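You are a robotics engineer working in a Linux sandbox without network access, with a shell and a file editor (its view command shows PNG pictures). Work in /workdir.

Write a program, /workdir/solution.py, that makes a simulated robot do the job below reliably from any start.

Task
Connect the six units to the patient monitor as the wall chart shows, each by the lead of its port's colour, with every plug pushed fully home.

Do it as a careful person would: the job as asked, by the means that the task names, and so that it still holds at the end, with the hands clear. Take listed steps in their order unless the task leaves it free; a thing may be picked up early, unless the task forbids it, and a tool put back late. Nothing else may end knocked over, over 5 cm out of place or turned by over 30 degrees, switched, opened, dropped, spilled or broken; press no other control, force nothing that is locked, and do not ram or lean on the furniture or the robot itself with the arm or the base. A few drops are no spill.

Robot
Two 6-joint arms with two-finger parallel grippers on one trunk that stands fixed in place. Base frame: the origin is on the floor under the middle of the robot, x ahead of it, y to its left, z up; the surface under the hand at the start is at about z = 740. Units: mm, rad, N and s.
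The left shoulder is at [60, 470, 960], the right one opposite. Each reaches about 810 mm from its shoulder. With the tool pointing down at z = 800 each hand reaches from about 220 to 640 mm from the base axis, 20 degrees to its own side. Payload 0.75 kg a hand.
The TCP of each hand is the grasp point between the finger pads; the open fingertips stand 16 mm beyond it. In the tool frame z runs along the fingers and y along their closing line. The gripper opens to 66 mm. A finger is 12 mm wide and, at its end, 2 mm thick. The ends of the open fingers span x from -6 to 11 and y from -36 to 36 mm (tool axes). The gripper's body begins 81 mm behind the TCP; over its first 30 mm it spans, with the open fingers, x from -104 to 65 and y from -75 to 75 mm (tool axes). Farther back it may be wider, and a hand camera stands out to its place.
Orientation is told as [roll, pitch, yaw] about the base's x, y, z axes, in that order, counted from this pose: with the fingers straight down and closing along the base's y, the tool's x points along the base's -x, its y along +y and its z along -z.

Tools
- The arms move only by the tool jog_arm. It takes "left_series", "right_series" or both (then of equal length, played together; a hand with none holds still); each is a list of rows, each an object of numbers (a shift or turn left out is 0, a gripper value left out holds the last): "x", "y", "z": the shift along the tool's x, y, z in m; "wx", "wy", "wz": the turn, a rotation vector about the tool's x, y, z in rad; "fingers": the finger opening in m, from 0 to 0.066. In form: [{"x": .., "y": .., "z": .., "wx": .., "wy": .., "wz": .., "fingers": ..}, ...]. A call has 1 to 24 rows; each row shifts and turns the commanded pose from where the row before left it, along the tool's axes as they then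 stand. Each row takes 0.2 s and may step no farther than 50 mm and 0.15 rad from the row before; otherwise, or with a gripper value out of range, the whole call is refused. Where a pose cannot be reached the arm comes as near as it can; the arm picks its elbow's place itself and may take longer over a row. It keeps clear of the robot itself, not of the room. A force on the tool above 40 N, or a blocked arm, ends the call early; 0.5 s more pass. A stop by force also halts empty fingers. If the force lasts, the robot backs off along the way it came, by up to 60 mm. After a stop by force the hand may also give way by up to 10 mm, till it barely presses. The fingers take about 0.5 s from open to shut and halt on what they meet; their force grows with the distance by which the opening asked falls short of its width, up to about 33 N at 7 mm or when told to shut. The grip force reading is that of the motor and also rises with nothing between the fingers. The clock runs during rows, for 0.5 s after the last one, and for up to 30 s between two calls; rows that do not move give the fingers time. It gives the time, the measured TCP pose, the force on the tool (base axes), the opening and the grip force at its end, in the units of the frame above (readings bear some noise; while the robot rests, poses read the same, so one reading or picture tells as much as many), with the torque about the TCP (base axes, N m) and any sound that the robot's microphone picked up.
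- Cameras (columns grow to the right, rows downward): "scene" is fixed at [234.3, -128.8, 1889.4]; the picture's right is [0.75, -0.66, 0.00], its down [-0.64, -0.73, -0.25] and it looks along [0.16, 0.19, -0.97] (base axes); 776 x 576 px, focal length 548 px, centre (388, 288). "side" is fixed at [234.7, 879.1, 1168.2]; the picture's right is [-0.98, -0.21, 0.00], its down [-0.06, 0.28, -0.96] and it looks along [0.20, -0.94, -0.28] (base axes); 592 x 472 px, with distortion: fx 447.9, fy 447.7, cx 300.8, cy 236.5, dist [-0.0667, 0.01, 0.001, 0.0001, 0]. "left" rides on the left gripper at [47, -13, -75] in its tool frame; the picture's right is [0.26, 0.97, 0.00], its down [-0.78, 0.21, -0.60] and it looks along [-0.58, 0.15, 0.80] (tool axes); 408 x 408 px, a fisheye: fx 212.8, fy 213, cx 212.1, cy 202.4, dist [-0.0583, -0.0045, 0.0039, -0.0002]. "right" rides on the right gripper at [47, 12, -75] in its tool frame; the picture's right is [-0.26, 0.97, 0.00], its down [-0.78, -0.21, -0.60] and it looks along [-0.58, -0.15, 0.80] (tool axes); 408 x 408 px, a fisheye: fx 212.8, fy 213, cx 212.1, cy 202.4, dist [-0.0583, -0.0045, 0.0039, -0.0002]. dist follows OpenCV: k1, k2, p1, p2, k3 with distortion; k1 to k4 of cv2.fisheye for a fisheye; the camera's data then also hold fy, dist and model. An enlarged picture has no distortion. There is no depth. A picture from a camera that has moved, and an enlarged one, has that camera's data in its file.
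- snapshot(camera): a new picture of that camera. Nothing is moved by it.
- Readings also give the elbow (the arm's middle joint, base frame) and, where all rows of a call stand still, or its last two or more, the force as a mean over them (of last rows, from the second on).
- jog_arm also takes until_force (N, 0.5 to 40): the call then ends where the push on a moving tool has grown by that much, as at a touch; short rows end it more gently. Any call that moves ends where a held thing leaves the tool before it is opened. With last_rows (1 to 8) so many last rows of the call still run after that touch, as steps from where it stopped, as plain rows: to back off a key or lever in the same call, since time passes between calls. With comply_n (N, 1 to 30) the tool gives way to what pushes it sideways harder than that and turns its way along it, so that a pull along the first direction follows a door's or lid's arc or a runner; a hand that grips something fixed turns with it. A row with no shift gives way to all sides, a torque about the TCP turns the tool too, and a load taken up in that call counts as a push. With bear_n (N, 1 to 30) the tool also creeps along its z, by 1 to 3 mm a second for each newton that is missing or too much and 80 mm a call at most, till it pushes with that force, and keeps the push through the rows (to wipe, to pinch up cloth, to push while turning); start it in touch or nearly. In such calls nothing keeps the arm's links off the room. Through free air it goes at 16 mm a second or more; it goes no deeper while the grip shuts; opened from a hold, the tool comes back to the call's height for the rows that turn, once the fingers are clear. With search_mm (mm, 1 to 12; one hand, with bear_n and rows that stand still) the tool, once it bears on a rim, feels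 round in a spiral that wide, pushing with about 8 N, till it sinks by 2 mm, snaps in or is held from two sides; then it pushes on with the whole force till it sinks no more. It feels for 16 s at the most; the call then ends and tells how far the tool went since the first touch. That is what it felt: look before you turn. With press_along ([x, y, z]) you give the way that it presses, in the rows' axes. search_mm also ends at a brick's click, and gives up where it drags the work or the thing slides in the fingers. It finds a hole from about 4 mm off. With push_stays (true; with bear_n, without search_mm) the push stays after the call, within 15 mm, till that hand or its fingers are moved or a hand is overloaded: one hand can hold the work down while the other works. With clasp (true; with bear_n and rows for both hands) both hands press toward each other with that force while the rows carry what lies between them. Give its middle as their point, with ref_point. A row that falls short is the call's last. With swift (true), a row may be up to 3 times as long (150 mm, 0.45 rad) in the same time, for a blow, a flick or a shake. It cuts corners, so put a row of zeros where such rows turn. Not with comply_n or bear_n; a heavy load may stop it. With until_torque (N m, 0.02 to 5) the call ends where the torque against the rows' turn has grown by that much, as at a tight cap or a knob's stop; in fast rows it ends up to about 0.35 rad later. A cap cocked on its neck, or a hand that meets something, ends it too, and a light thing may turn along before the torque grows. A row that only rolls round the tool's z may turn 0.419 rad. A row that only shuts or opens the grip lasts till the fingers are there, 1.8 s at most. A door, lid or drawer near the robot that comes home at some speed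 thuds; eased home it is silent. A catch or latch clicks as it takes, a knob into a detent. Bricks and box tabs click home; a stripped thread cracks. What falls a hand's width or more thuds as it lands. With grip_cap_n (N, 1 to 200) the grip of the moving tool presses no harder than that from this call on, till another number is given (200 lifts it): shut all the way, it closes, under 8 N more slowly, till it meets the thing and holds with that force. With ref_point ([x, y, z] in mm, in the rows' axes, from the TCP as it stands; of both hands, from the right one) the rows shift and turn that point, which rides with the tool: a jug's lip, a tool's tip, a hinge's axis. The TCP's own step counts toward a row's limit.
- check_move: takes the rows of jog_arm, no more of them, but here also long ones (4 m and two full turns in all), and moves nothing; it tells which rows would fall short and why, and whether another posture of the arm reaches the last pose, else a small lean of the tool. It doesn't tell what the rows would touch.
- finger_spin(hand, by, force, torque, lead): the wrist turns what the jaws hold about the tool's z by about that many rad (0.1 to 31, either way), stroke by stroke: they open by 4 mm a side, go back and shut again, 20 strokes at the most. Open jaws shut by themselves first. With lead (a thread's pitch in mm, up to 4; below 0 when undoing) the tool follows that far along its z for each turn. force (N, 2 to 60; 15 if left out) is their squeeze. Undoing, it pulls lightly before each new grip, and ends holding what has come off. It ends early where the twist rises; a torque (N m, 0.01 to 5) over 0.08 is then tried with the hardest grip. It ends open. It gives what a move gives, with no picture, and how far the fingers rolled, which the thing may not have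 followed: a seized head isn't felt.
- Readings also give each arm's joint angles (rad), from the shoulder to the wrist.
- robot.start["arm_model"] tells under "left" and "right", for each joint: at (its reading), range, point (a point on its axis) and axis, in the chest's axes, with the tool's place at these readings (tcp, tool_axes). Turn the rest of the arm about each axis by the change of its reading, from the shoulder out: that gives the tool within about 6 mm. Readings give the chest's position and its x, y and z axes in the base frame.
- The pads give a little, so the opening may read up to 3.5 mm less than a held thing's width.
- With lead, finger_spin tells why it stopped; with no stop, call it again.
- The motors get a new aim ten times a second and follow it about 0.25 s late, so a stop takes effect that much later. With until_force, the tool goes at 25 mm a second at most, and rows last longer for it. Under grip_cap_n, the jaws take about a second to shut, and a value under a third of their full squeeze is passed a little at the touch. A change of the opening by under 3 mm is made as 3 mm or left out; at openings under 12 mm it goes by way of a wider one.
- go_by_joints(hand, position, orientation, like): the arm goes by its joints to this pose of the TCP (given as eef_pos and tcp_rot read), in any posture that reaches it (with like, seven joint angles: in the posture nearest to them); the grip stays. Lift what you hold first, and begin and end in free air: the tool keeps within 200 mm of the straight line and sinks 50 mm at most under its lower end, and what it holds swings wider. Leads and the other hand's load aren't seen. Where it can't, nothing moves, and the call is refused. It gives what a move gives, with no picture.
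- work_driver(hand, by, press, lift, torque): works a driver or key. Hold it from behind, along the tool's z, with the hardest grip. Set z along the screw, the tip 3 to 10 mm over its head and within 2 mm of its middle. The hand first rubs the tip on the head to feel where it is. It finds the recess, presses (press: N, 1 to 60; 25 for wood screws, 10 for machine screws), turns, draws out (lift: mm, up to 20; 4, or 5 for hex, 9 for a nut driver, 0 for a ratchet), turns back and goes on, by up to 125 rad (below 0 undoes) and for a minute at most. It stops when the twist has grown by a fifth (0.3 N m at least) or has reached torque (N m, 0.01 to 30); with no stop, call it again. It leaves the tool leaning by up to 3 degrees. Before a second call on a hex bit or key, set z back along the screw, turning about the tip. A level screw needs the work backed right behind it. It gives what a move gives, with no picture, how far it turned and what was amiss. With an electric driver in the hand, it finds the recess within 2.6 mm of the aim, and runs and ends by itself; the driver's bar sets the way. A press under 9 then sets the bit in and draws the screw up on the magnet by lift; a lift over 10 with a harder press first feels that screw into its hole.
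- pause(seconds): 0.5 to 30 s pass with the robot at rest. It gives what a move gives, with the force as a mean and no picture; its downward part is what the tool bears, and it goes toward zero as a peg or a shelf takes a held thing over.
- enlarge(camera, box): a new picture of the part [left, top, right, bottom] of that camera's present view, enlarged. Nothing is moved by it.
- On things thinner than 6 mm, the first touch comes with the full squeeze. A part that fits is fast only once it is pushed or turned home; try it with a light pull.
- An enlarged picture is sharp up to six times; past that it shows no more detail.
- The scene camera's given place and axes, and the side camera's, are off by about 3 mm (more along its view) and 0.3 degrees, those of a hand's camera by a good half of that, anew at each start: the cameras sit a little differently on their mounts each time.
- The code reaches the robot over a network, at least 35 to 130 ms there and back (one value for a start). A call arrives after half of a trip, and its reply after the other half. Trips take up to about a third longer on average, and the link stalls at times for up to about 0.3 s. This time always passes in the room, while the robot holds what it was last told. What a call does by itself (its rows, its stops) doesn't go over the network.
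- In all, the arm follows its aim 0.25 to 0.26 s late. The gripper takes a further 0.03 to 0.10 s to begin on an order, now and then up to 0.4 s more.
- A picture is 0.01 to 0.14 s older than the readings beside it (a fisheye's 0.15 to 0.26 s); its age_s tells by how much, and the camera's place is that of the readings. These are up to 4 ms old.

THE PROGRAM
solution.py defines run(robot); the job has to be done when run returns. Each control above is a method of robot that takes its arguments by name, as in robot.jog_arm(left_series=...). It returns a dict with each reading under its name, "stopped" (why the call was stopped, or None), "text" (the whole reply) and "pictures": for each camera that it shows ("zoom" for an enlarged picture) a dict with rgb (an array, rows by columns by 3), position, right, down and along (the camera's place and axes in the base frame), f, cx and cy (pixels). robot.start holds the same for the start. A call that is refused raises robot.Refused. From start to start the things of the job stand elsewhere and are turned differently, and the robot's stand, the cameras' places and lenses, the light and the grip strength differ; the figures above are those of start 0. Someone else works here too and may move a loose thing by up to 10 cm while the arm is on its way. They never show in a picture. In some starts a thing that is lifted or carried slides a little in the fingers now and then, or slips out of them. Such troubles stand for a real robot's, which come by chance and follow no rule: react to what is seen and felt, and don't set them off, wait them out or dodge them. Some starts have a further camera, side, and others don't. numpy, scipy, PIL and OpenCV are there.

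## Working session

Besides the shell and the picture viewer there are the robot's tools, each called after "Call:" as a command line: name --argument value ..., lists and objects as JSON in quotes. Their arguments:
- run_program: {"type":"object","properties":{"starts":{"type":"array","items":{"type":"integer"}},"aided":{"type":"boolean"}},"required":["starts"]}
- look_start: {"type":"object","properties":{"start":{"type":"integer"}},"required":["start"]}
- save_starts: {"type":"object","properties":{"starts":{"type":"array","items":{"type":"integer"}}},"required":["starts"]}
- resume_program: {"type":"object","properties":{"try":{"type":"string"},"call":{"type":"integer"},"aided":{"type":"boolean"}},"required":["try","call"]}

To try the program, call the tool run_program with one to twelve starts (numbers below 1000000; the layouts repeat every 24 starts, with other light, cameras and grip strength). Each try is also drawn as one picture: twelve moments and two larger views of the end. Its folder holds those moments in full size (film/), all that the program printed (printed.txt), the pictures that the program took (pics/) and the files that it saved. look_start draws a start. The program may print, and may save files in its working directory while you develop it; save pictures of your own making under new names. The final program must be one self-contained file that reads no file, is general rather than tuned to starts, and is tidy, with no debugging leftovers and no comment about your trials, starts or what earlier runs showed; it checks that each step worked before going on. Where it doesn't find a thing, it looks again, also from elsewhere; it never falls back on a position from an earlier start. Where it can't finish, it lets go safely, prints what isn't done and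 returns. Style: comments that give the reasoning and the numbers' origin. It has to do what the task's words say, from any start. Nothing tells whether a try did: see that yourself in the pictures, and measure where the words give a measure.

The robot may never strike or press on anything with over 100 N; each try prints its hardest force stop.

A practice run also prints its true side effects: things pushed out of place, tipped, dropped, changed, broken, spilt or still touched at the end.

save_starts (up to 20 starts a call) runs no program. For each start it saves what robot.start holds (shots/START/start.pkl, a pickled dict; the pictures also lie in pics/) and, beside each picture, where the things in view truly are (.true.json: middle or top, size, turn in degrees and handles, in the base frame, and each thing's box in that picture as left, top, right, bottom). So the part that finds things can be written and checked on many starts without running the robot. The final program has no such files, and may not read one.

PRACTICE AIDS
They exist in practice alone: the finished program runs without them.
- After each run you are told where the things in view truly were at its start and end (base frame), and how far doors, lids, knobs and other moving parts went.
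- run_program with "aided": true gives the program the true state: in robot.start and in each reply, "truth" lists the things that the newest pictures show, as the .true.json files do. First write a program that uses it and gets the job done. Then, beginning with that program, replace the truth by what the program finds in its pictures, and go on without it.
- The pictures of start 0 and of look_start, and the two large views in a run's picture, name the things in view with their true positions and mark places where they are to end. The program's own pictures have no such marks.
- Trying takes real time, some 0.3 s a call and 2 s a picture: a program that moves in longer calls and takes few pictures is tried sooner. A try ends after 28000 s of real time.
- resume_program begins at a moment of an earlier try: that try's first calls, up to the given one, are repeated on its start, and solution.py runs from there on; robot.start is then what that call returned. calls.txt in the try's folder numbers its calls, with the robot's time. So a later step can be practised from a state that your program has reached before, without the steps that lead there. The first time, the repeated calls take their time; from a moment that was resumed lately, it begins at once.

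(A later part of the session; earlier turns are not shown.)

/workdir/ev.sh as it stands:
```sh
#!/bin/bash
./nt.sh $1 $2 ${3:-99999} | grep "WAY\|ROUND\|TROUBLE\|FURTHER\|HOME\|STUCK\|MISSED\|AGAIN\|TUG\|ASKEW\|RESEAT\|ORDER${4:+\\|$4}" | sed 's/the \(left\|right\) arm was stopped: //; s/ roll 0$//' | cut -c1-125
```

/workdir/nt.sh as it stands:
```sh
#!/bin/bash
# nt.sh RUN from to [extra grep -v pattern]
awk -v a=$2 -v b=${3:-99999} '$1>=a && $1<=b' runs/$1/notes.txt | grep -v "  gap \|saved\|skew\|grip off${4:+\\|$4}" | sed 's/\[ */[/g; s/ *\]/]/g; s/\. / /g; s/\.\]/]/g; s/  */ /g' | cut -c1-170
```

Call:
run_program --starts '[249,273,233,257,246,270,238,239,242,253,254,255]'

```text
start 249: the program ran to its end; ended at 2289 s after 1353 calls; force stops 10, the hardest at 54 N; side effects: pm pulse tipped; pm heat tipped; picture: runs/053_start249/film.png
truly, at the start (base frame, mm): red lead middle [293.0, 111.0, 743.0]; red plug middle [212.0, 201.0, 747.0], turned 16.0 degrees; red plug middle [256.0, 213.0, 747.0], turned 16.0 degrees; blue lead middle [347.0, 138.0, 773.0]; blue plug middle [312.0, 239.0, 747.0], turned 0.0 degrees; blue plug middle [358.0, 238.0, 747.0], turned 0.0 degrees; yellow lead middle [320.0, -78.0, 743.0]; yellow plug middle [274.0, 14.0, 747.0], turned 14.0 degrees; yellow plug middle [319.0, 25.0, 747.0], turned 14.0 degrees; orange lead middle [398.0, 74.0, 744.0]; orange plug middle [421.0, -27.0, 747.0], turned -154.0 degrees; orange plug middle [462.0, -7.0, 747.0], turned -154.0 degrees; green lead middle [371.0, -320.0, 743.0]; green plug middle [366.0, -450.0, 747.0], turned -172.0 degrees; green plug middle [412.0, -443.0, 747.0], turned -172.0 degrees; black lead middle [463.0, -177.0, 743.0]
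truly, at the end (base frame, mm): red lead middle [388.0, 57.0, 776.0]; red plug middle [326.0, 196.0, 748.0], turned -166.0 degrees; red plug middle [499.0, 3.0, 780.0], turned -81.0 degrees; blue lead middle [368.0, 84.0, 808.0]; blue plug middle [345.0, 175.0, 762.0], turned 49.0 degrees; blue plug middle [504.0, -31.0, 779.0], turned -84.0 degrees; yellow lead middle [396.0, 91.0, 845.0]; yellow plug middle [387.0, 143.0, 860.0], turned -58.0 degrees; yellow plug middle [503.0, 41.0, 780.0], turned -81.0 degrees; orange lead middle [445.0, -184.0, 758.0]; orange plug middle [546.0, -205.0, 780.0], turned -85.0 degrees; orange plug middle [534.0, -137.0, 780.0], turned -81.0 degrees; green lead middle [429.0, -210.0, 761.0]; green plug middle [559.0, -310.0, 781.0], turned -79.0 degrees; green plug middle [513.0, -68.0, 780.0], turned -79.0 degrees; black lead middle [438.0, -264.0, 761.0]
576 the left arm was stopped: out of reach
632 no loose red plug was found
701 something lies under the fingers
757 the red plug is no longer where it was
775 the red lead cannot be taken by its cable
863 the red plug is no longer where it was
880 the red lead cannot be taken by its cable
944 the red plug is no longer where it was
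959 the red lead cannot be taken by its cable
1033 the red port of the red unit was not seen
1060 the left arm was stopped: stopped in row 4 (left hand): the force on the tool passed its limit at 52 N (the readings are from after the stop); the commanded pose is now the measured one
1075 the blue port of the blue unit was not found
1084 the yellow port of the yellow unit was not found
1089 the right arm was stopped: stopped in row 5 (right hand): the force on the tool passed its limit at 42 N (the readings are from after the stop); the commanded pose is now the measured one
1099 the left arm was stopped: stopped in row 20 (left hand): the force on the tool passed its limit at 54 N (the readings are from after the stop); the commanded pose is now the measured one
1115 the left arm was stopped: stopped in row 18 (left hand): the force on the tool passed its limit at 46 N (the readings are from after the stop); the commanded pose is now the measured one
1124 the blue port of the blue unit was not found
1352 the yellow port of the yellow unit was not found
home 11 set()
calls 1353 real 4915 s, in calls 4072 s

start 273: the program ran to its end; ended at 1257 s after 814 calls; force stops 0; side effects: none; picture: runs/053_start273/film.png
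truly, at the start (base frame, mm): red lead middle [293.0, 111.0, 743.0]; red plug middle [212.0, 201.0, 747.0], turned 16.0 degrees; red plug middle [256.0, 213.0, 747.0], turned 16.0 degrees; blue lead middle [347.0, 138.0, 773.0]; blue plug middle [312.0, 239.0, 747.0], turned 0.0 degrees; blue plug middle [358.0, 239.0, 747.0], turned 0.0 degrees; yellow lead middle [320.0, -78.0, 743.0]; yellow plug middle [274.0, 14.0, 747.0], turned 14.0 degrees; yellow plug middle [319.0, 25.0, 747.0], turned 14.0 degrees; orange lead middle [398.0, 74.0, 744.0]; orange plug middle [421.0, -27.0, 747.0], turned -154.0 degrees; orange plug middle [462.0, -7.0, 747.0], turned -154.0 degrees; green lead middle [371.0, -320.0, 743.0]; green plug middle [366.0, -450.0, 747.0], turned -172.0 degrees; green plug middle [412.0, -443.0, 747.0], turned -172.0 degrees; black lead middle [463.0, -177.0, 743.0]
truly, at the end (base frame, mm): red lead middle [386.0, 166.0, 769.0]; red plug middle [435.0, 350.0, 780.0], turned -79.0 degrees; red plug middle [497.0, 17.0, 781.0], turned -79.0 degrees; blue lead middle [398.0, 102.0, 776.0]; blue plug middle [454.0, 246.0, 780.0], turned -79.0 degrees; blue plug middle [503.0, -18.0, 780.0], turned -80.0 degrees; yellow lead middle [396.0, 82.0, 771.0]; yellow plug middle [482.0, 153.0, 780.0], turned -79.0 degrees; yellow plug middle [501.0, 55.0, 780.0], turned -80.0 degrees; orange lead middle [448.0, -184.0, 778.0]; orange plug middle [548.0, -209.0, 780.0], turned 99.0 degrees; orange plug middle [534.0, -123.0, 780.0], turned -81.0 degrees; green lead middle [432.0, -201.0, 760.0]; green plug middle [559.0, -310.0, 781.0], turned -79.0 degrees; green plug middle [512.0, -53.0, 780.0], turned -79.0 degrees; black lead middle [433.0,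 -253.0, 757.0]
575 the left arm was stopped: out of reach
home 12 set()
calls 814 real 2744 s, in calls 2382 s

start 233: the program ran to its end; ended at 2075 s after 1264 calls; force stops 0; side effects: pm green lead b is still touched; pm green lead is still touched; pm black lead is still touched; picture: runs/053_start233/film.png
truly, at the start (base frame, mm): red lead middle [413.0, 241.0, 743.0]; red plug middle [456.0, 377.0, 747.0], turned -27.0 degrees; red plug middle [497.0, 356.0, 747.0], turned -27.0 degrees; blue lead middle [465.0, 26.0, 746.0]; blue plug middle [473.0, 150.0, 747.0], turned -10.0 degrees; blue plug middle [519.0, 142.0, 747.0], turned -10.0 degrees; yellow lead middle [329.0, -243.0, 743.0]; yellow plug middle [274.0, -155.0, 747.0], turned 19.0 degrees; yellow plug middle [318.0, -140.0, 747.0], turned 19.0 degrees; orange lead middle [460.0, 19.0, 743.0]; orange plug middle [413.0, -73.0, 747.0], turned 166.0 degrees; orange plug middle [457.0, -84.0, 747.0], turned 166.0 degrees; green lead middle [438.0, -518.0, 790.0]; green plug middle [353.0, -581.0, 747.0], turned 144.0 degrees; green plug middle [390.0, -608.0, 747.0], turned 144.0 degrees; black lead middle [392.0, -303.0, 743.0]
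truly, at the end (base frame, mm): red lead middle [429.0, 111.0, 761.0]; red plug middle [554.0, 268.0, 781.0], turned -95.0 degrees; red plug middle [517.0, -66.0, 780.0], turned -97.0 degrees; blue lead middle [424.0, 43.0, 759.0]; blue plug middle [542.0, 162.0, 781.0], turned -96.0 degrees; blue plug middle [513.0, -102.0, 780.0], turned -97.0 degrees; yellow lead middle [441.0, 27.0, 763.0]; yellow plug middle [542.0, 65.0, 780.0], turned -96.0 degrees; yellow plug middle [532.0, -32.0, 780.0], turned -96.0 degrees; orange lead middle [414.0, -254.0, 759.0]; orange plug middle [495.0, -323.0, 780.0], turned -87.0 degrees; orange plug middle [512.0, -211.0, 780.0], turned -97.0 degrees; green lead middle [414.0, -169.0, 760.0]; green plug middle [512.0, -138.0, 780.0], turned -96.0 degrees; green plug middle [427.0, -232.0, 752.0], turned 172.0 degrees; black lead middle [384.0, -322.0, 759.0]
793 the green plug lies out of reach
812 the green plug lies out of reach
827 the green lead cannot be taken by its cable
845 the green plug lies out of reach
860 the green lead cannot be taken by its cable
878 the green plug lies out of reach
893 the green lead cannot be taken by its cable
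911 the green plug lies out of reach
926 the green lead cannot be taken by its cable
944 the green plug lies out of reach
959 the green lead cannot be taken by its cable
979 the green plug lies out of reach
994 the green lead cannot be taken by its cable
1013 the green plug lies out of reach
1028 the green lead cannot be taken by its cable
1142 the green plug lies out of reach
1163 the green plug lies out of reach
1263 the fingers shut on 0 mm, not on the green plug alone
home 11 set()
calls 1264 real 3974 s, in calls 3418 s

start 257: the program ran to its end; ended at 1481 s after 978 calls; force stops 0; side effects: none; picture: runs/053_start257/film.png
truly, at the start (base frame, mm): red lead middle [413.0, 241.0, 743.0]; red plug middle [456.0, 377.0, 747.0], turned -27.0 degrees; red plug middle [497.0, 356.0, 747.0], turned -27.0 degrees; blue lead middle [465.0, 26.0, 746.0]; blue plug middle [473.0, 149.0, 747.0], turned -10.0 degrees; blue plug middle [519.0, 142.0, 747.0], turned -10.0 degrees; yellow lead middle [328.0, -243.0, 743.0]; yellow plug middle [274.0, -155.0, 747.0], turned 19.0 degrees; yellow plug middle [318.0, -140.0, 747.0], turned 19.0 degrees; orange lead middle [460.0, 19.0, 743.0]; orange plug middle [413.0, -73.0, 747.0], turned 166.0 degrees; orange plug middle [457.0, -84.0, 747.0], turned 166.0 degrees; green lead middle [438.0, -519.0, 790.0]; green plug middle [352.0, -582.0, 747.0], turned 144.0 degrees; green plug middle [390.0, -609.0, 747.0], turned 144.0 degrees; black lead middle [392.0, -303.0, 743.0]
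truly, at the end (base frame, mm): red lead middle [428.0, 110.0, 761.0]; red plug middle [554.0, 267.0, 781.0], turned -94.0 degrees; red plug middle [517.0, -67.0, 780.0], turned -97.0 degrees; blue lead middle [424.0, 43.0, 759.0]; blue plug middle [542.0, 161.0, 781.0], turned -96.0 degrees; blue plug middle [513.0, -103.0, 780.0], turned -97.0 degrees; yellow lead middle [441.0, 28.0, 762.0]; yellow plug middle [542.0, 64.0, 780.0], turned -97.0 degrees; yellow plug middle [532.0, -32.0, 780.0], turned -96.0 degrees; orange lead middle [410.0, -250.0, 767.0]; orange plug middle [501.0, -313.0, 780.0], turned -96.0 degrees; orange plug middle [512.0, -211.0, 780.0], turned -96.0 degrees; green lead middle [401.0, -250.0, 760.0]; green plug middle [511.0, -139.0, 780.0], turned -96.0 degrees; green plug middle [482.0, -403.0, 780.0], turned 82.0 degrees; black lead middle [380.0, -321.0, 756.0]
419 the fingers shut on 22 mm, not on the yellow plug alone
780 the green plug lies out of reach
798 the green plug lies out of reach
home 12 set()
calls 978 real 2992 s, in calls 2610 s

start 246: the program ran to its end; ended at 1258 s after 823 calls; force stops 0; side effects: none; picture: runs/053_start246/film.png
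truly, at the start (base frame, mm): red lead middle [316.0, 455.0, 743.0]; red plug middle [360.0, 591.0, 747.0], turned -27.0 degrees; red plug middle [401.0, 569.0, 747.0], turned -27.0 degrees; blue lead middle [407.0, 322.0, 744.0]; blue plug middle [356.0, 439.0, 747.0], turned 14.0 degrees; blue plug middle [401.0, 449.0, 747.0], turned 14.0 degrees; yellow lead middle [310.0, -17.0, 745.0]; yellow plug middle [233.0, 62.0, 747.0], turned 33.0 degrees; yellow plug middle [310.0, 89.0, 747.0], turned 15.0 degrees; orange lead middle [407.0, 240.0, 744.0]; orange plug middle [401.0, 136.0, 747.0], turned -172.0 degrees; orange plug middle [447.0, 146.0, 747.0], turned -170.0 degrees; green lead middle [429.0, -294.0, 795.0]; green plug middle [357.0, -374.0, 747.0], turned 155.0 degrees; green plug middle [398.0, -394.0, 747.0], turned 155.0 degrees; black lead middle [306.0, -100.0, 743.0]
truly, at the end (base frame, mm): red lead middle [375.0, 306.0, 761.0]; red plug middle [498.0, 455.0, 780.0], turned -93.0 degrees; red plug middle [484.0, 153.0, 780.0], turned -93.0 degrees; blue lead middle [400.0, 245.0, 768.0]; blue plug middle [494.0, 366.0, 780.0], turned 88.0 degrees; blue plug middle [482.0, 117.0, 780.0], turned 87.0 degrees; yellow lead middle [401.0, 238.0, 761.0]; yellow plug middle [500.0, 278.0, 780.0], turned -93.0 degrees; yellow plug middle [496.0, 188.0, 780.0], turned -93.0 degrees; orange lead middle [388.0, -41.0, 760.0]; orange plug middle [479.0, -94.0, 780.0], turned -85.0 degrees; orange plug middle [487.0, 8.0, 780.0], turned -93.0 degrees; green lead middle [462.0, -31.0, 814.0]; green plug middle [482.0, 81.0, 780.0], turned -93.0 degrees; green plug middle [470.0, -186.0, 780.0], turned -93.0 degrees; black lead middle [359.0, -100.0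, 759.0]
home 12 set()
calls 823 real 2812 s, in calls 2502 s

start 270: the program ran to its end; ended at 1469 s after 946 calls; force stops 1, the hardest at 44 N; side effects: none; picture: runs/053_start270/film.png
truly, at the start (base frame, mm): red lead middle [316.0, 455.0, 743.0]; red plug middle [360.0, 591.0, 747.0], turned -27.0 degrees; red plug middle [401.0, 569.0, 747.0], turned -27.0 degrees; blue lead middle [407.0, 322.0, 744.0]; blue plug middle [356.0, 439.0, 747.0], turned 14.0 degrees; blue plug middle [401.0, 449.0, 747.0], turned 14.0 degrees; yellow lead middle [310.0, -17.0, 745.0]; yellow plug middle [233.0, 62.0, 747.0], turned 33.0 degrees; yellow plug middle [310.0, 89.0, 747.0], turned 15.0 degrees; orange lead middle [407.0, 240.0, 744.0]; orange plug middle [401.0, 136.0, 747.0], turned -172.0 degrees; orange plug middle [447.0, 146.0, 747.0], turned -170.0 degrees; green lead middle [429.0, -294.0, 795.0]; green plug middle [357.0, -374.0, 747.0], turned 155.0 degrees; green plug middle [398.0, -394.0, 747.0], turned 155.0 degrees; black lead middle [306.0, -100.0, 743.0]
truly, at the end (base frame, mm): red lead middle [375.0, 310.0, 760.0]; red plug middle [498.0, 455.0, 780.0], turned -93.0 degrees; red plug middle [484.0, 155.0, 780.0], turned -93.0 degrees; blue lead middle [381.0, 248.0, 758.0]; blue plug middle [494.0, 365.0, 780.0], turned -92.0 degrees; blue plug middle [482.0, 119.0, 780.0], turned -94.0 degrees; yellow lead middle [400.0, 238.0, 763.0]; yellow plug middle [500.0, 278.0, 780.0], turned -93.0 degrees; yellow plug middle [495.0, 191.0, 780.0], turned -93.0 degrees; orange lead middle [389.0, -19.0, 782.0]; orange plug middle [483.0, -76.0, 780.0], turned -93.0 degrees; orange plug middle [487.0,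 11.0, 780.0], turned 87.0 degrees; green lead middle [474.0, -33.0, 782.0]; green plug middle [467.0, -167.0, 780.0], turned 80.0 degrees; green plug middle [481.0, 84.0, 781.0], turned -95.0 degrees; black lead middle [360.0, -107.0, 757.0]
home 12 set()
calls 946 real 3132 s, in calls 2763 s

start 238: the program ran to its end; ended at 1348 s after 845 calls; force stops 0; side effects: none; picture: runs/053_start238/film.png
truly, at the start (base frame, mm): red lead middle [357.0, 277.0, 744.0]; red plug middle [253.0, 376.0, 747.0], turned 37.0 degrees; red plug middle [290.0, 401.0, 747.0], turned 33.0 degrees; blue lead middle [368.0, 415.0, 743.0]; blue plug middle [319.0, 533.0, 747.0], turned 12.0 degrees; blue plug middle [364.0, 543.0, 747.0], turned 12.0 degrees; yellow lead middle [326.0, 105.0, 743.0]; yellow plug middle [317.0, 208.0, 747.0], turned -8.0 degrees; yellow plug middle [363.0, 201.0, 747.0], turned -8.0 degrees; orange lead middle [399.0, 263.0, 743.0]; orange plug middle [430.0, 166.0, 747.0], turned -149.0 degrees; orange plug middle [471.0, 188.0, 747.0], turned -148.0 degrees; green lead middle [375.0, -13.0, 743.0]; green plug middle [357.0, -142.0, 747.0], turned -178.0 degrees; green plug middle [403.0, -140.0, 747.0], turned -178.0 degrees; black lead middle [437.0, -123.0, 743.0]
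truly, at the end (base frame, mm): red lead middle [367.0, 375.0, 760.0]; red plug middle [437.0, 561.0, 780.0], turned -75.0 degrees; red plug middle [511.0, 243.0, 780.0], turned -77.0 degrees; blue lead middle [394.0, 312.0, 756.0]; blue plug middle [461.0, 460.0, 780.0], turned -76.0 degrees; blue plug middle [519.0, 208.0, 780.0], turned -77.0 degrees; yellow lead middle [408.0, 302.0, 764.0]; yellow plug middle [493.0, 366.0, 780.0], turned -77.0 degrees; yellow plug middle [513.0, 280.0, 780.0], turned -77.0 degrees; orange lead middle [471.0, 30.0, 762.0]; orange plug middle [576.0, -2.0, 780.0], turned -78.0 degrees; orange plug middle [553.0, 105.0, 780.0], turned -77.0 degrees; green lead middle [457.0, 17.0, 760.0]; green plug middle [589.0, -98.0, 780.0], turned -84.0 degrees; green plug middle [529.0, 173.0, 780.0], turned -76.0 degrees; black lead middle [467.0, -43.0, 761.0]
597 the cameras find no place to look from
home 12 set()
calls 845 real 2822 s, in calls 2424 s

start 239: the program ran to its end; ended at 1106 s after 757 calls; force stops 0; side effects: none; picture: runs/053_start239/film.png
truly, at the start (base frame, mm): red lead middle [373.0, 430.0, 747.0]; red plug middle [309.0, 555.0, 747.0], turned 13.0 degrees; red plug middle [354.0, 565.0, 747.0], turned 13.0 degrees; blue lead middle [335.0, 361.0, 743.0]; blue plug middle [279.0, 476.0, 747.0], turned 16.0 degrees; blue plug middle [323.0, 489.0, 747.0], turned 16.0 degrees; yellow lead middle [325.0, 4.0, 743.0]; yellow plug middle [285.0, 99.0, 747.0], turned 10.0 degrees; yellow plug middle [330.0, 107.0, 747.0], turned 10.0 degrees; orange lead middle [335.0, 205.0, 743.0]; orange plug middle [392.0, 119.0, 747.0], turned -133.0 degrees; orange plug middle [424.0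, 153.0, 747.0], turned -133.0 degrees; green lead middle [349.0, -180.0, 743.0]; green plug middle [381.0, -305.0, 747.0], turned -155.0 degrees; green plug middle [423.0, -286.0, 747.0], turned -155.0 degrees; black lead middle [473.0, -95.0, 743.0]
truly, at the end (base frame, mm): red lead middle [349.0, 293.0, 759.0]; red plug middle [423.0, 478.0, 780.0], turned -75.0 degrees; red plug middle [492.0, 175.0, 780.0], turned -78.0 degrees; blue lead middle [368.0, 240.0, 761.0]; blue plug middle [444.0, 387.0, 780.0], turned -77.0 degrees; blue plug middle [499.0, 140.0, 780.0], turned -78.0 degrees; yellow lead middle [388.0, 235.0, 765.0]; yellow plug middle [474.0, 300.0, 780.0], turned -77.0 degrees; yellow plug middle [494.0, 213.0, 780.0], turned -77.0 degrees; orange lead middle [450.0, -35.0, 766.0]; orange plug middle [557.0, -66.0, 780.0], turned -77.0 degrees; orange plug middle [533.0, 37.0, 780.0], turned -77.0 degrees; green lead middle [437.0, -50.0, 761.0]; green plug middle [569.0, -160.0, 781.0], turned -77.0 degrees; green plug middle [509.0, 105.0, 780.0], turned -77.0 degrees; black lead middle [447.0, -114.0, 757.0]
home 12 set()
calls 757 real 2237 s, in calls 2007 s

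start 242: the program ran to its end; ended at 1617 s after 992 calls; force stops 1, the hardest at 49 N; side effects: none; picture: runs/053_start242/film.png
truly, at the start (base frame, mm): red lead middle [306.0, 110.0, 743.0]; red plug middle [221.0, 225.0, 747.0], turned 27.0 degrees; red plug middle [262.0, 246.0, 747.0], turned 27.0 degrees; blue lead middle [335.0, 248.0, 743.0]; blue plug middle [304.0, 372.0, 747.0], turned 4.0 degrees; blue plug middle [350.0, 375.0, 747.0], turned 4.0 degrees; yellow lead middle [370.0, -204.0, 746.0]; yellow plug middle [279.0, -154.0, 747.0], turned 47.0 degrees; yellow plug middle [326.0, -105.0, 747.0], turned 37.0 degrees; orange lead middle [427.0, 49.0, 743.0]; orange plug middle [383.0, -45.0, 747.0], turned 168.0 degrees; orange plug middle [428.0, -54.0, 747.0], turned 168.0 degrees; green lead middle [407.0, -306.0, 744.0]; green plug middle [343.0, -418.0, 747.0], turned 163.0 degrees; green plug middle [390.0, -437.0, 747.0], turned 165.0 degrees; black lead middle [389.0, -240.0, 745.0]
truly, at the end (base frame, mm): red lead middle [351.0, 168.0, 761.0]; red plug middle [430.0, 355.0, 781.0], turned -72.0 degrees; red plug middle [486.0, 25.0, 780.0], turned -82.0 degrees; blue lead middle [367.0, 100.0, 760.0]; blue plug middle [451.0, 247.0, 780.0], turned -80.0 degrees; blue plug middle [491.0, -10.0, 780.0], turned -82.0 degrees; yellow lead middle [394.0, 68.0, 762.0]; yellow plug middle [475.0, 141.0, 780.0], turned 106.0 degrees; yellow plug middle [490.0, 62.0, 780.0], turned -81.0 degrees; orange lead middle [428.0, -175.0, 764.0]; orange plug middle [531.0, -211.0, 780.0], turned -85.0 degrees; orange plug middle [518.0, -116.0, 780.0], turned -81.0 degrees; green lead middle [454.0, -209.0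, 775.0]; green plug middle [541.0, -317.0, 781.0], turned 99.0 degrees; green plug middle [499.0, -46.0, 780.0], turned -80.0 degrees; black lead middle [447.0, -235.0, 758.0]
764 no loose green plug was found
798 no loose green plug was found
home 12 set()
calls 992 real 3281 s, in calls 2855 s

start 253: the program ran to its end; ended at 1159 s after 790 calls; force stops 0; side effects: none; picture: runs/053_start253/film.png
truly, at the start (base frame, mm): red lead middle [262.0, 114.0, 743.0]; red plug middle [263.0, 257.0, 747.0], turned -10.0 degrees; red plug middle [308.0, 249.0, 747.0], turned -10.0 degrees; blue lead middle [333.0, 199.0, 743.0]; blue plug middle [344.0, 330.0, 747.0], turned -25.0 degrees; blue plug middle [385.0, 311.0, 747.0], turned -25.0 degrees; yellow lead middle [298.0, -143.0, 743.0]; yellow plug middle [288.0, -40.0, 747.0], turned -7.0 degrees; yellow plug middle [334.0, -45.0, 747.0], turned -7.0 degrees; orange lead middle [454.0, 38.0, 743.0]; orange plug middle [420.0, -60.0, 747.0], turned 174.0 degrees; orange plug middle [466.0, -64.0, 747.0], turned 174.0 degrees; green lead middle [555.0, -368.0, 795.0]; green plug middle [484.0, -443.0, 747.0], turned 154.0 degrees; green plug middle [526.0, -464.0, 747.0], turned 154.0 degrees; black lead middle [412.0, -230.0, 743.0]
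truly, at the end (base frame, mm): red lead middle [368.0, 225.0, 760.0]; red plug middle [446.0, 413.0, 780.0], turned -75.0 degrees; red plug middle [500.0, 76.0, 780.0], turned -82.0 degrees; blue lead middle [387.0, 160.0, 759.0]; blue plug middle [464.0, 316.0, 780.0], turned -81.0 degrees; blue plug middle [506.0, 41.0, 780.0], turned -82.0 degrees; yellow lead middle [402.0, 154.0, 763.0]; yellow plug middle [487.0, 226.0, 780.0], turned -81.0 degrees; yellow plug middle [505.0, 113.0, 780.0], turned -82.0 degrees; orange lead middle [443.0, -118.0, 763.0]; orange plug middle [545.0, -152.0, 780.0], turned -81.0 degrees; orange plug middle [532.0, -65.0, 780.0], turned -81.0 degrees; green lead middle [422.0, -128.0, 764.0]; green plug middle [550.0, -241.0, 780.0], turned -82.0 degrees; green plug middle [513.0, 5.0, 780.0], turned -80.0 degrees; black lead middle [431.0, -208.0, 759.0]
695 no loose red plug was found
home 12 set()
calls 790 real 2414 s, in calls 2116 s

start 254: the program ran to its end; ended at 1267 s after 805 calls; force stops 3, the hardest at 49 N; side effects: none; picture: runs/053_start254/film.png
truly, at the start (base frame, mm): red lead middle [248.0, 255.0, 743.0]; red plug middle [248.0, 398.0, 747.0], turned -9.0 degrees; red plug middle [294.0, 391.0, 747.0], turned -9.0 degrees; blue lead middle [449.0, 233.0, 743.0]; blue plug middle [384.0, 343.0, 747.0], turned 20.0 degrees; blue plug middle [427.0, 359.0, 747.0], turned 20.0 degrees; yellow lead middle [333.0, -136.0, 744.0]; yellow plug middle [318.0, -27.0, 747.0], turned -5.0 degrees; yellow plug middle [384.0, -47.0, 747.0], turned -12.0 degrees; orange lead middle [430.0, -3.0, 743.0]; orange plug middle [438.0, -106.0, 747.0], turned -162.0 degrees; orange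 plug middle [482.0, -92.0, 747.0], turned -162.0 degrees; green lead middle [352.0, -186.0, 745.0]; green plug middle [362.0, -308.0, 747.0], turned -153.0 degrees; green plug middle [403.0, -309.0, 747.0], turned -171.0 degrees; black lead middle [444.0, -237.0, 745.0]
truly, at the end (base frame, mm): red lead middle [382.0, 207.0, 759.0]; red plug middle [459.0, 390.0, 780.0], turned -69.0 degrees; red plug middle [526.0, 78.0, 779.0], turned -82.0 degrees; blue lead middle [402.0, 138.0, 760.0]; blue plug middle [481.0, 284.0, 780.0], turned -71.0 degrees; blue plug middle [534.0, 43.0, 780.0], turned -81.0 degrees; yellow lead middle [480.0, 169.0, 786.0]; yellow plug middle [512.0, 200.0, 780.0], turned -79.0 degrees; yellow plug middle [530.0, 115.0, 780.0], turned 102.0 degrees; orange lead middle [480.0, -122.0, 760.0]; orange plug middle [583.0, -146.0, 780.0], turned -78.0 degrees; orange plug middle [566.0, -62.0, 780.0], turned -78.0 degrees; green lead middle [501.0, -151.0, 777.0]; green plug middle [599.0, -265.0, 780.0], turned -81.0 degrees; green plug middle [543.0, 7.0, 780.0], turned -77.0 degrees; black lead middle [514.0, -197.0, 785.0]
416 the left arm was stopped: stopped (left hand): the force on the tool passed its limit at 49 N (the readings are from after the stop); the commanded pose is now the measured one
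home 12 set()
calls 805 real 2786 s, in calls 2457 s

start 255: the program ran to its end; ended at 3587 s after 1857 calls; force stops 7, the hardest at 54 N; side effects: none; picture: runs/053_start255/film.png
truly, at the start (base frame, mm): red lead middle [574.0, 432.0, 799.0]; red plug middle [519.0, 521.0, 747.0], turned 25.0 degrees; red plug middle [561.0, 541.0, 747.0], turned 25.0 degrees; blue lead middle [414.0, 327.0, 743.0]; blue plug middle [472.0, 440.0, 747.0], turned -37.0 degrees; blue plug middle [508.0, 413.0, 747.0], turned -37.0 degrees; yellow lead middle [345.0, 39.0, 743.0]; yellow plug middle [347.0, 142.0, 747.0], turned -14.0 degrees; yellow plug middle [391.0, 131.0, 747.0], turned -14.0 degrees; orange lead middle [424.0, 61.0, 743.0]; orange plug middle [389.0, -36.0, 747.0], turned 173.0 degrees; orange plug middle [435.0, -42.0, 747.0], turned 173.0 degrees; green lead middle [330.0, -103.0, 743.0]; green plug middle [297.0, -215.0, 747.0], turned 163.0 degrees; green plug middle [341.0, -229.0, 747.0], turned 163.0 degrees; black lead middle [398.0, -203.0, 743.0]
truly, at the end (base frame, mm): red lead middle [400.0, 268.0, 751.0]; red plug middle [529.0, 198.0, 780.0], turned -92.0 degrees; red plug middle [422.0, 384.0, 749.0], turned -94.0 degrees; blue lead middle [450.0, 274.0, 754.0]; blue plug middle [581.0, 379.0, 779.0], turned -95.0 degrees; blue plug middle [528.0, 162.0, 779.0], turned -92.0 degrees; yellow lead middle [464.0, 290.0, 762.0]; yellow plug middle [570.0, 312.0, 780.0], turned -100.0 degrees; yellow plug middle [540.0, 233.0, 780.0], turned -91.0 degrees; orange lead middle [441.0, -31.0, 764.0]; orange plug middle [513.0, -134.0, 780.0], turned -108.0 degrees; orange plug middle [537.0, 53.0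, 780.0], turned -91.0 degrees; green lead middle [440.0, -56.0, 758.0]; green plug middle [492.0, -242.0, 780.0], turned -100.0 degrees; green plug middle [530.0, 124.0, 780.0], turned -89.0 degrees; black lead middle [421.0, -102.0, 758.0]
363 the fingers shut on 2 mm, not on the orange plug alone
633 the fingers shut on 10 mm, not on the blue plug alone
729 the red plug lies out of reach
755 the red plug is no longer where it was
1483 the red plug is no longer where it was
1554 the left arm was stopped: stopped in row 14 (left hand): the force on the tool passed its limit at 46 N (the readings are from after the stop); the commanded pose is now the measured one
1580 the red plug lies out of reach
1593 the right arm was stopped: stopped in row 22 (right hand): the force on the tool passed its limit at 54 N (the readings are from after the stop); the commanded pose is now the measured one
1611 the red plug lies out of reach
1626 the red lead cannot be taken by its cable
1639 the right arm was stopped: stopped in row 11 (right hand): the force on the tool passed its limit at 45 N (the readings are from after the stop); the commanded pose is now the measured one
1665 the left arm was stopped: stopped (left hand): the force on the tool passed its limit at 41 N (the readings are from after the stop); the commanded pose is now the measured one
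1711 the right arm was stopped: stopped in row 14 (right hand): the force on the tool passed its limit at 40 N (the readings are from after the stop); the commanded pose is now the measured one
1745 the red plug is no longer where it was
1761 the red lead cannot be taken by its cable
1774 the right arm was stopped: stopped in row 12 (right hand): the force on the tool passed its limit at 50 N (the readings are from after the stop); the commanded pose is now the measured one
1823 the right arm was stopped: stopped in row 12 (right hand): the force on the tool passed its limit at 41 N (the readings are from after the stop); the commanded pose is now the measured one
1856 a device that stands off the rail cannot be reached
home 11 set()
calls 1857 real 6495 s, in calls 5482 s
```

```bash
cd /workdir; ./ev.sh 053_start233 0 900; cat mo.py pv.py
```

```text
80 ROUND green off [358 -581 744 -2 0 -125] right [20 1 0 6] [268 -580 -85]
111 ROUND blue off [476 154 743 -0 -0 81] left [0 0 0 6] [379 336 81]
272 ORDER ('orange', 'yellow', 'blue', 'red', 'green', 'black')
277 ROUND orange orange [418 -62 744 -2 -1 -104] right [0 0 0 6] [385 -89 -104] pivot
317 HOME orange orange [33.6 -1.6 -3.7]
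325 WAY orange monitor [422 -189 754 -77 18 43] right [45 0 90 1] 
358 HOME orange monitor [31.8 0.6 -1.8] roll 45
367 WAY yellow yellow [279 -163 740 1 -1 109] right [45 0 0 1] 
397 STUCK yellow yellow [23.1 5.3 -6.9] roll 30
412 AGAIN yel/yel stuck
427 AGAIN yel/yel stuck
445 AGAIN yel/yel stuck
462 AGAIN yel/yel home
473 ROUND yellow monitor [475 -15 750 2 -1 -43] left [45 0 0 6] [472 -45 -63] pivot
512 HOME yellow monitor [30.7 0.3 -1.1]
523 ROUND blue monitor [522 155 744 0 1 23] left [30 0 -12 6] [375 -43 -57] 
553 ROUND blue monitor [378 -39 745 0 1 -57] right [20 0 0 6] [402 -101 -57] pivot
587 HOME blue monitor [10.3 0.5 -0.5]
597 WAY blue blue [368 246 744 -0 2 85] left [45 0 0 1] 
620 HOME blue blue [11.2 0.3 -0.7]
630 ROUND red monitor [498 363 745 1 1 63] left [20 0 0 6] [369 -47 -57] 
662 ROUND red monitor [368 -46 744 0 1 -71] right [20 0 0 6] [362 -106 -71] pivot
694 HOME red monitor [10.3 0.1 -0.7]
703 WAY red red [430 317 744 -0 -0 73] left [25 0 0 1] 
728 HOME red red [10.3 1.5 -1.2]
738 ROUND green monitor [263 -583 746 -0 -1 -94] right [30 0 -12 6] [296 -550 -74] pivot
776 HOME green monitor [14 0.5 -0.6]
793 TROUBLE the green plug lies out of reach
812 TROUBLE the green plug lies out of reach
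827 TROUBLE the green lead cannot be taken by its cable
845 TROUBLE the green plug lies out of reach
860 TROUBLE the green lead cannot be taken by its cable
878 TROUBLE the green plug lies out of reach
893 TROUBLE the green lead cannot be taken by its cable
"""mo.py k "RUN:(from,to)" ...: mosaic plan (bench frame) of all hand pictures between calls"""
from rec import *
def mosaic(R,a,b,k=1.3,ys=(540,-540),xs=(60,-320)):
    B=R.at(b);F=B.floor()
    y,x=np.meshgrid(np.arange(ys[0],ys[1],-1/k),np.arange(xs[0],xs[1],-1/k));P=apply(F,np.stack([x,y,-3+0*x],-1))
    out=np.zeros(P.shape);best=np.zeros(P.shape[:2])
    for n in range(a,b+1):
        m,kw,r=R.log[n]
        if m not in('snapshot','enlarge'): continue
        v=R.view(n);uv=v.project(P)
        du=np.gradient(uv,axis=0);dv=np.gradient(uv,axis=1);res=np.abs(du[...,0]*dv[...,1]-du[...,1]*dv[...,0])
        res*=v.inside(uv)*~v.behind_fingers(uv)
        use=res>best;out[use]=v.sample(uv,v.rgb)[use];best[use]=res[use]
    im=(255*np.clip(out[:,:,::-1]/np.percentile(out,97),0,1)**.8).astype(np.uint8)
    cv2.putText(im,'%s %d-%d'%(R.dir[-12:],a,b),(4,14),0,.5,(0,0,0),3);cv2.putText(im,'%s %d-%d'%(R.dir[-12:],a,b),(4,14),0,.5,(0,255,255),1);return im
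def first(R):
    s=[i for i,(n,k,r) in enumerate(R.log) if n=='snapshot'];e=s[4]
    while R.log[e+1][0]=='enlarge': e+=1
    return s[0],e
if __name__=='__main__':
    ims=[];k=float(sys.argv[1]);cols=int(sys.argv[2])
    for a in sys.argv[3:]:
        run,cs=a.split(':');R=Rec(run)
        for c in eval(cs) if cs else [first(R)]:
            ims.append(mosaic(R,c[0],c[1],k,*([(c[2]+250,c[2]-250)] if len(c)>2 else [])))
    mont(ims,cols,'v/a.png')
"""pv.py cols width RUN:[calls] ...: the pictures taken at (or last before) these calls"""
from rec import *
ims=[]
for a in sys.argv[3:]:
    run,cs=a.split(':');R=Rec(run);have=[i+R.base for i,(n,k,r) in enumerate(R.log) if n in('snapshot','enlarge') and k['camera'] in SHOULDER]
    for c in eval(cs):
        for n in ([h for h in have if c[0]<=h<=c[1]] if isinstance(c,tuple) else [max(h for h in have if h<=c)]):
            ims.append(draw(R.view(n),None,'%s %d'%(run[4:],n),int(sys.argv[2])))
mont(ims,int(sys.argv[1]),'v/a.png')
```

```bash
cd /workdir && ./nt.sh 053_start233 728 830; ./ev.sh 053_start233 900; OMP_NUM_THREADS=1 python3 mo.py 1.5 2 "053_start233:[(728,738,-330),(777,793,-150)]" "053_start257:[(765,780,-150),(800,830,-150)]"; ./ev.sh 053_start257 690
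```

```text
728 push 0.5 20 [10.3 1.5 -1.2 0 -0.1 0.2] [-28 3 2] 1.00 16.8
728 HOME red red [10.3 1.5 -1.2] roll 0
734 port green 96 1.00 [3.01 -0.91 0.24 -0.02 0.03 0.26]
737 fit green 143 1.00 [414, -600, 745, -2, 1, -64]
737 fit green 28 0.00 [393, -546, 764, 1, 1, 104]
738 fit green 116 0.97 [263, -583, 746, 0, -1, -94]
738 ROUND green monitor [263 -583 746 -0 -1 -94] right [30 0 -12 6] [296 -550 -74] pivot
741 standoff 99 0.99 [-0.7 0.3 -1.7 -0.4 1.2 0.1] [264 -582 745 -0 -0 -94]
741 beside 0.1
743 near 133 1.00 [0.2 0.1 0.3 0.1 -0.2 -0.1] [263.6 -582.2 745 -0.4 -0.6 -94.3]
746 shut 17.2 of 19.8 6.5
753 pivoted 17.8 3.4 [0.5 0.5 -0.4 -0 -0.3 -0.3]
755 in hand 108 0.98 [0.6 0.1 -0.2 0.1 -0.4 -0.1] 16.8
759 in hand 101 0.93 [0.1 0 0 -0.1 -0.1 -0.2] 16.8
760 port monitor 203 0.93 [-0.25 0.32 -0.01 -0.03 0.09 -0.01]
767 push 4 2 [2.6 -0.8 0 -0.2 0.1 0.3] [-7 -6 4] 1.00 16.8
768 push 4 2 [5 0.2 -0.2 -0 0.2 0.3] [-12 -10 7] 1.00 16.8
769 push 4 2 [6.7 0.1 -0.1 0.1 0.1 -0] [-11 -9 7] 1.00 16.8
770 push 4 2 [7.7 0.2 -0.1 0.1 0.1 -0] [-15 -12 7] 1.00 16.8
771 push 1.5 7 [8.2 0.2 -0.3 -0 0.2 -0] [-16 -10 6] 1.00 16.8
772 push 1.5 12 [9.2 0.2 -0.5 0 0.2 -0] [-16 -4 4] 1.00 16.8
773 push 1.5 17 [9.8 0.3 -0.5 0.1 0.1 0.1] [-23 -5 5] 1.00 16.8
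774 push 1.5 20 [9.8 0.3 -0.6 0 0.2 -0.1] [-28 -13 5] 0.89 16.8
775 push 0.5 23 [13.6 0.5 -0.3 0.5 0 -0.1] [-19 -4 -1] 0.78 16.8 heard: snap
776 push 2 23 [14 0.5 -0.6 0.5 0 -0.1] [-31 -15 4] 0.78 16.8
776 HOME green monitor [14 0.5 -0.6] roll 0
782 port green 96 1.00 [0.02 0.3 0.23 -0.03 0.02 -0.13]
787 fit green 41 0.72 [495, -384, 738, -83, 19, 80]
790 fit green 94 0.70 [495, -383, 742, 84, -3, -93]
790 fit green 28 0.00 [504, -347, 744, 0, -2, 87]
793 fit green 94 0.97 [495, -385, 742, 19, 0, -91]
793 TROUBLE the green plug lies out of reach
796 port orange 72 1.00 [-0.35 -0.11 -0.07 -0.01 -0 0.14]
799 port yellow 72 1.00 [-0.49 -1.48 0.35 -0.01 0 0.09]
802 port blue 74 1.00 [-0.13 0.19 -0.12 0 0.01 -0.25]
804 port red 75 1.00 [0.45 1.2 0.3 0.01 0.02 -0.54]
807 port monitor 203 1.00 [0.17 -0.27 0.37 -0.02 -0.02 -0.06]
809 port green 96 1.00 [-0.37 -0.02 -0.01 -0.02 0.04 -0.02]
812 fit green 91 0.99 [496, -386, 741, 78, 3, -90]
812 TROUBLE the green plug lies out of reach
827 TROUBLE the green lead cannot be taken by its cable
830 port orange 66 0.99 [0.09 0.35 -0.07 -0.01 -0 0.11]
911 TROUBLE the green plug lies out of reach
926 TROUBLE the green lead cannot be taken by its cable
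944 TROUBLE the green plug lies out of reach
959 TROUBLE the green lead cannot be taken by its cable
979 TROUBLE the green plug lies out of reach
994 TROUBLE the green lead cannot be taken by its cable
1013 TROUBLE the green plug lies out of reach
1028 TROUBLE the green lead cannot be taken by its cable
1047 WAY black monitor [393 -445 751 2 3 -97] right [45 0 0 1] 
1072 HOME black monitor [11.3 0.1 -1.4]
1080 WAY black black [356 -421 746 -0 1 -98] right [25 0 0 1] 
1106 HOME black black [12.5 -3.1 -0.4] roll 15
1142 TROUBLE the green plug lies out of reach
1163 TROUBLE the green plug lies out of reach
1178 TUG green [494 -355 741 83 3 -95] [493 -279 745 0 0 130] right [30 1 -20 2] [388 -108 745 0 0 130]
1232 WAY green green [417 -224 746 -4 2 -106] right [25 0 0 1] 
1236 WAY green green [415 -223 752 57 13 -106] right [45 0 -12 1] 
1263 TROUBLE the fingers shut on 0 mm, not on the green plug alone
693 WAY red red [430 319 745 3 -1 74] left [25 0 0 1] 
717 HOME red red [10.8 3.1 -0.9]
727 ROUND green monitor [264 -583 745 1 -1 -94] right [30 0 -12 6] [297 -550 -74] pivot
763 HOME green monitor [14.2 0.3 -1]
780 TROUBLE the green plug lies out of reach
798 TROUBLE the green plug lies out of reach
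813 TUG green [491 -426 741 -57 4 -87] [489 -352 745 0 0 110] right [30 1 -28 2] [395 -283 745 0 0 110]
845 WAY green green [405 -354 743 -29 -0 -80] right [45 0 0 1] 
847 WAY green green [402 -357 749 -14 1 -79] right [25 0 0 1] 
874 HOME green green [15.3 0.2 -1.6]
882 WAY black monitor [395 -446 746 -2 3 -94] right [45 0 0 1] 
905 HOME black monitor [11.3 0.2 -1]
913 WAY black black [358 -352 746 -3 -1 -68] right [25 0 0 1] 
938 HOME black black [10.7 0.3 -2.1] roll 15
```

View /workdir/v/a.png

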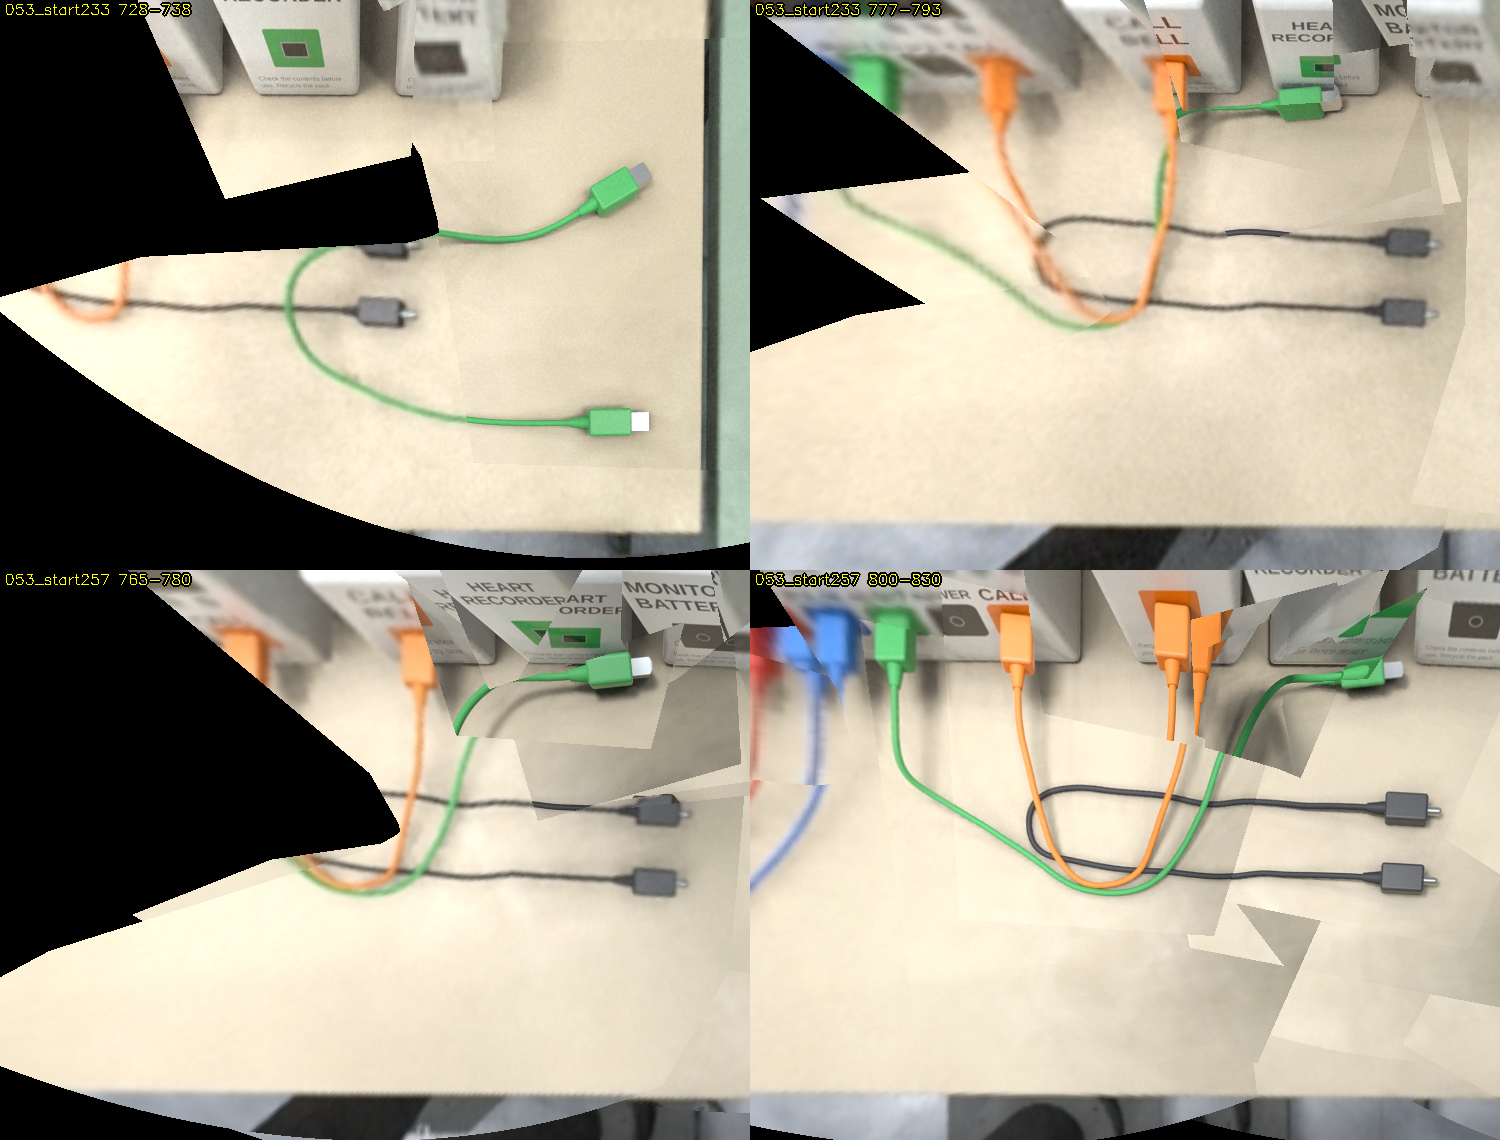

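```bash
cd /workdir && ./ev.sh 053_start255 0 1600; OMP_NUM_THREADS=1 python3 mo.py 1.1 1 "053_start255:"
```

```text
73 ROUND red off [526 519 748 1 -1 115] left [20 1 0 6] [407 537 75]
219 ORDER ('yellow', 'orange', 'green', 'black', 'blue', 'red')
225 WAY yellow monitor [396 121 746 -2 -1 76] left [45 0 0 1] 
253 HOME yellow monitor [32.5 -0.1 -0.4]
261 WAY yellow yellow [351 248 746 -16 8 97] left [35 0 0 1] 
288 STUCK yellow yellow [23.3 0.1 -0.8]
306 AGAIN yel/yel home
317 WAY orange monitor [440 -34 749 -2 -1 -99] left [45 0 0 1] 
346 HOME orange monitor [32 -0.5 -1.1] roll -15
356 WAY orange orange [438 -93 747 -0 2 -30] right [45 0 0 1] 
363 TROUBLE the fingers shut on 2 mm, not on the orange plug alone
378 WAY orange orange [471 -117 749 -1 0 -43] right [45 0 0 1] 
405 HOME orange orange [32.2 0 -0.2]
415 ROUND green monitor [346 -228 748 -2 2 -108] right [45 0 0 6] [446 30 -8] 
446 WAY green monitor [446 33 749 -1 1 -0] left [45 0 0 1] 
472 HOME green monitor [14.2 -0.2 0.2]
481 WAY green green [303 -210 748 1 1 -111] right [45 0 0 1] 
509 HOME green green [15.2 -0.8 -0.3]
530 WAY black monitor [424 -341 750 -2 3 -74] right [45 0 0 1] 
553 HOME black monitor [11.2 0 0.5]
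561 WAY black black [383 -268 750 -4 2 -61] right [45 0 0 1] 
584 HOME black black [11.4 0.4 -1.1]
593 WAY blue monitor [517 410 747 2 2 52] left [45 0 0 1] 
618 HOME blue monitor [10.3 -0.5 -0.1]
626 WAY blue blue [480 439 747 -0 1 52] left [25 0 0 1] 
633 TROUBLE the fingers shut on 10 mm, not on the blue plug alone
654 WAY blue blue [466 391 748 2 -1 76] left [25 0 0 1] 
683 HOME blue blue [16.8 7.7 -0.6]
692 WAY red monitor [420 533 748 -0 -1 110] left [45 0 0 1] 
718 HOME red monitor [10 -0.2 0.3]
727 ROUND red red [615 488 754 -31 5 91] left [0 0 1 6] [521 473 91] pivot
729 TROUBLE the red plug lies out of reach
752 ROUND red red [616 490 751 -48 -2 97] left [-25 0 3 6] [521 474 97] pivot
755 TROUBLE the red plug is no longer where it was
771 TUG red [616 490 751 -48 -2 97] [591 416 748 0 0 20] left [45 0 0 2] [483 372 748 0 0 20]
803 WAY red red [523 439 745 -17 -0 94] left [25 0 0 1] 
808 ROUND red red [520 441 750 90 -5 94] left [20 0 -90 6] [442 332 94] 
842 ROUND red red [452 333 745 93 2 87] left [20 0 -90 6] [370 194 87] 
876 ROUND red red [374 232 752 88 -1 101] left [20 0 -90 6] [431 406 81] 
910 ROUND red red [435 398 745 92 -1 104] left [20 0 -90 6] [401 373 104] 
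944 ROUND red red [401 374 746 90 1 116] left [20 0 -90 6] [492 178 96] 
979 ROUND red red [512 183 751 88 3 32] left [30 0 -102 6] [446 345 72] 
1039 ROUND red red [444 345 746 92 1 95] left [20 0 -90 6] [412 138 95] 
1083 ROUND red red [430 147 759 91 0 68] left [20 0 -90 6] [393 304 88] 
1116 ROUND red red [389 303 745 91 -0 115] left [20 0 -90 6] [530 433 75] 
1148 ROUND red red [533 422 745 89 -2 103] left [-25 0 -90 6] [469 401 103] 
1180 ROUND red red [466 401 752 90 -1 120] left [20 0 -90 6] [530 421 100] 
1213 ROUND red red [535 411 746 91 -2 104] left [-25 0 -90 6] [475 420 104] 
1249 ROUND red red [474 417 745 92 -4 122] left [20 0 -90 6] [499 383 102] 
1283 ROUND red red [506 383 746 -86 -2 101] left [-25 0 90 6] [481 417 101] 
1316 ROUND red red [478 414 753 90 -1 119] left [20 0 -90 6] [503 380 99] 
1387 TUG red [508 377 752 91 -0 96] [514 346 748 0 0 90] left [20 1 0 2] [449 316 748 0 0 90]
1423 ROUND red red [458 343 745 93 -4 100] left [20 0 -90 6] [456 131 100] 
1480 ROUND red red [502 145 756 84 9 28] left [-25 1 -90 6] [436 307 68] 
1483 TROUBLE the red plug is no longer where it was
1525 ROUND red red [501 143 751 81 8 28] left [0 1 -90 6] [435 305 68] 
1554 TROUBLE stopped in row 14 (left hand): the force on the tool passed its limit at 46 N (the readings are from after the s
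1580 TROUBLE the red plug lies out of reach
1593 TROUBLE stopped in row 22 (right hand): the force on the tool passed its limit at 54 N (the readings are from after the 
```

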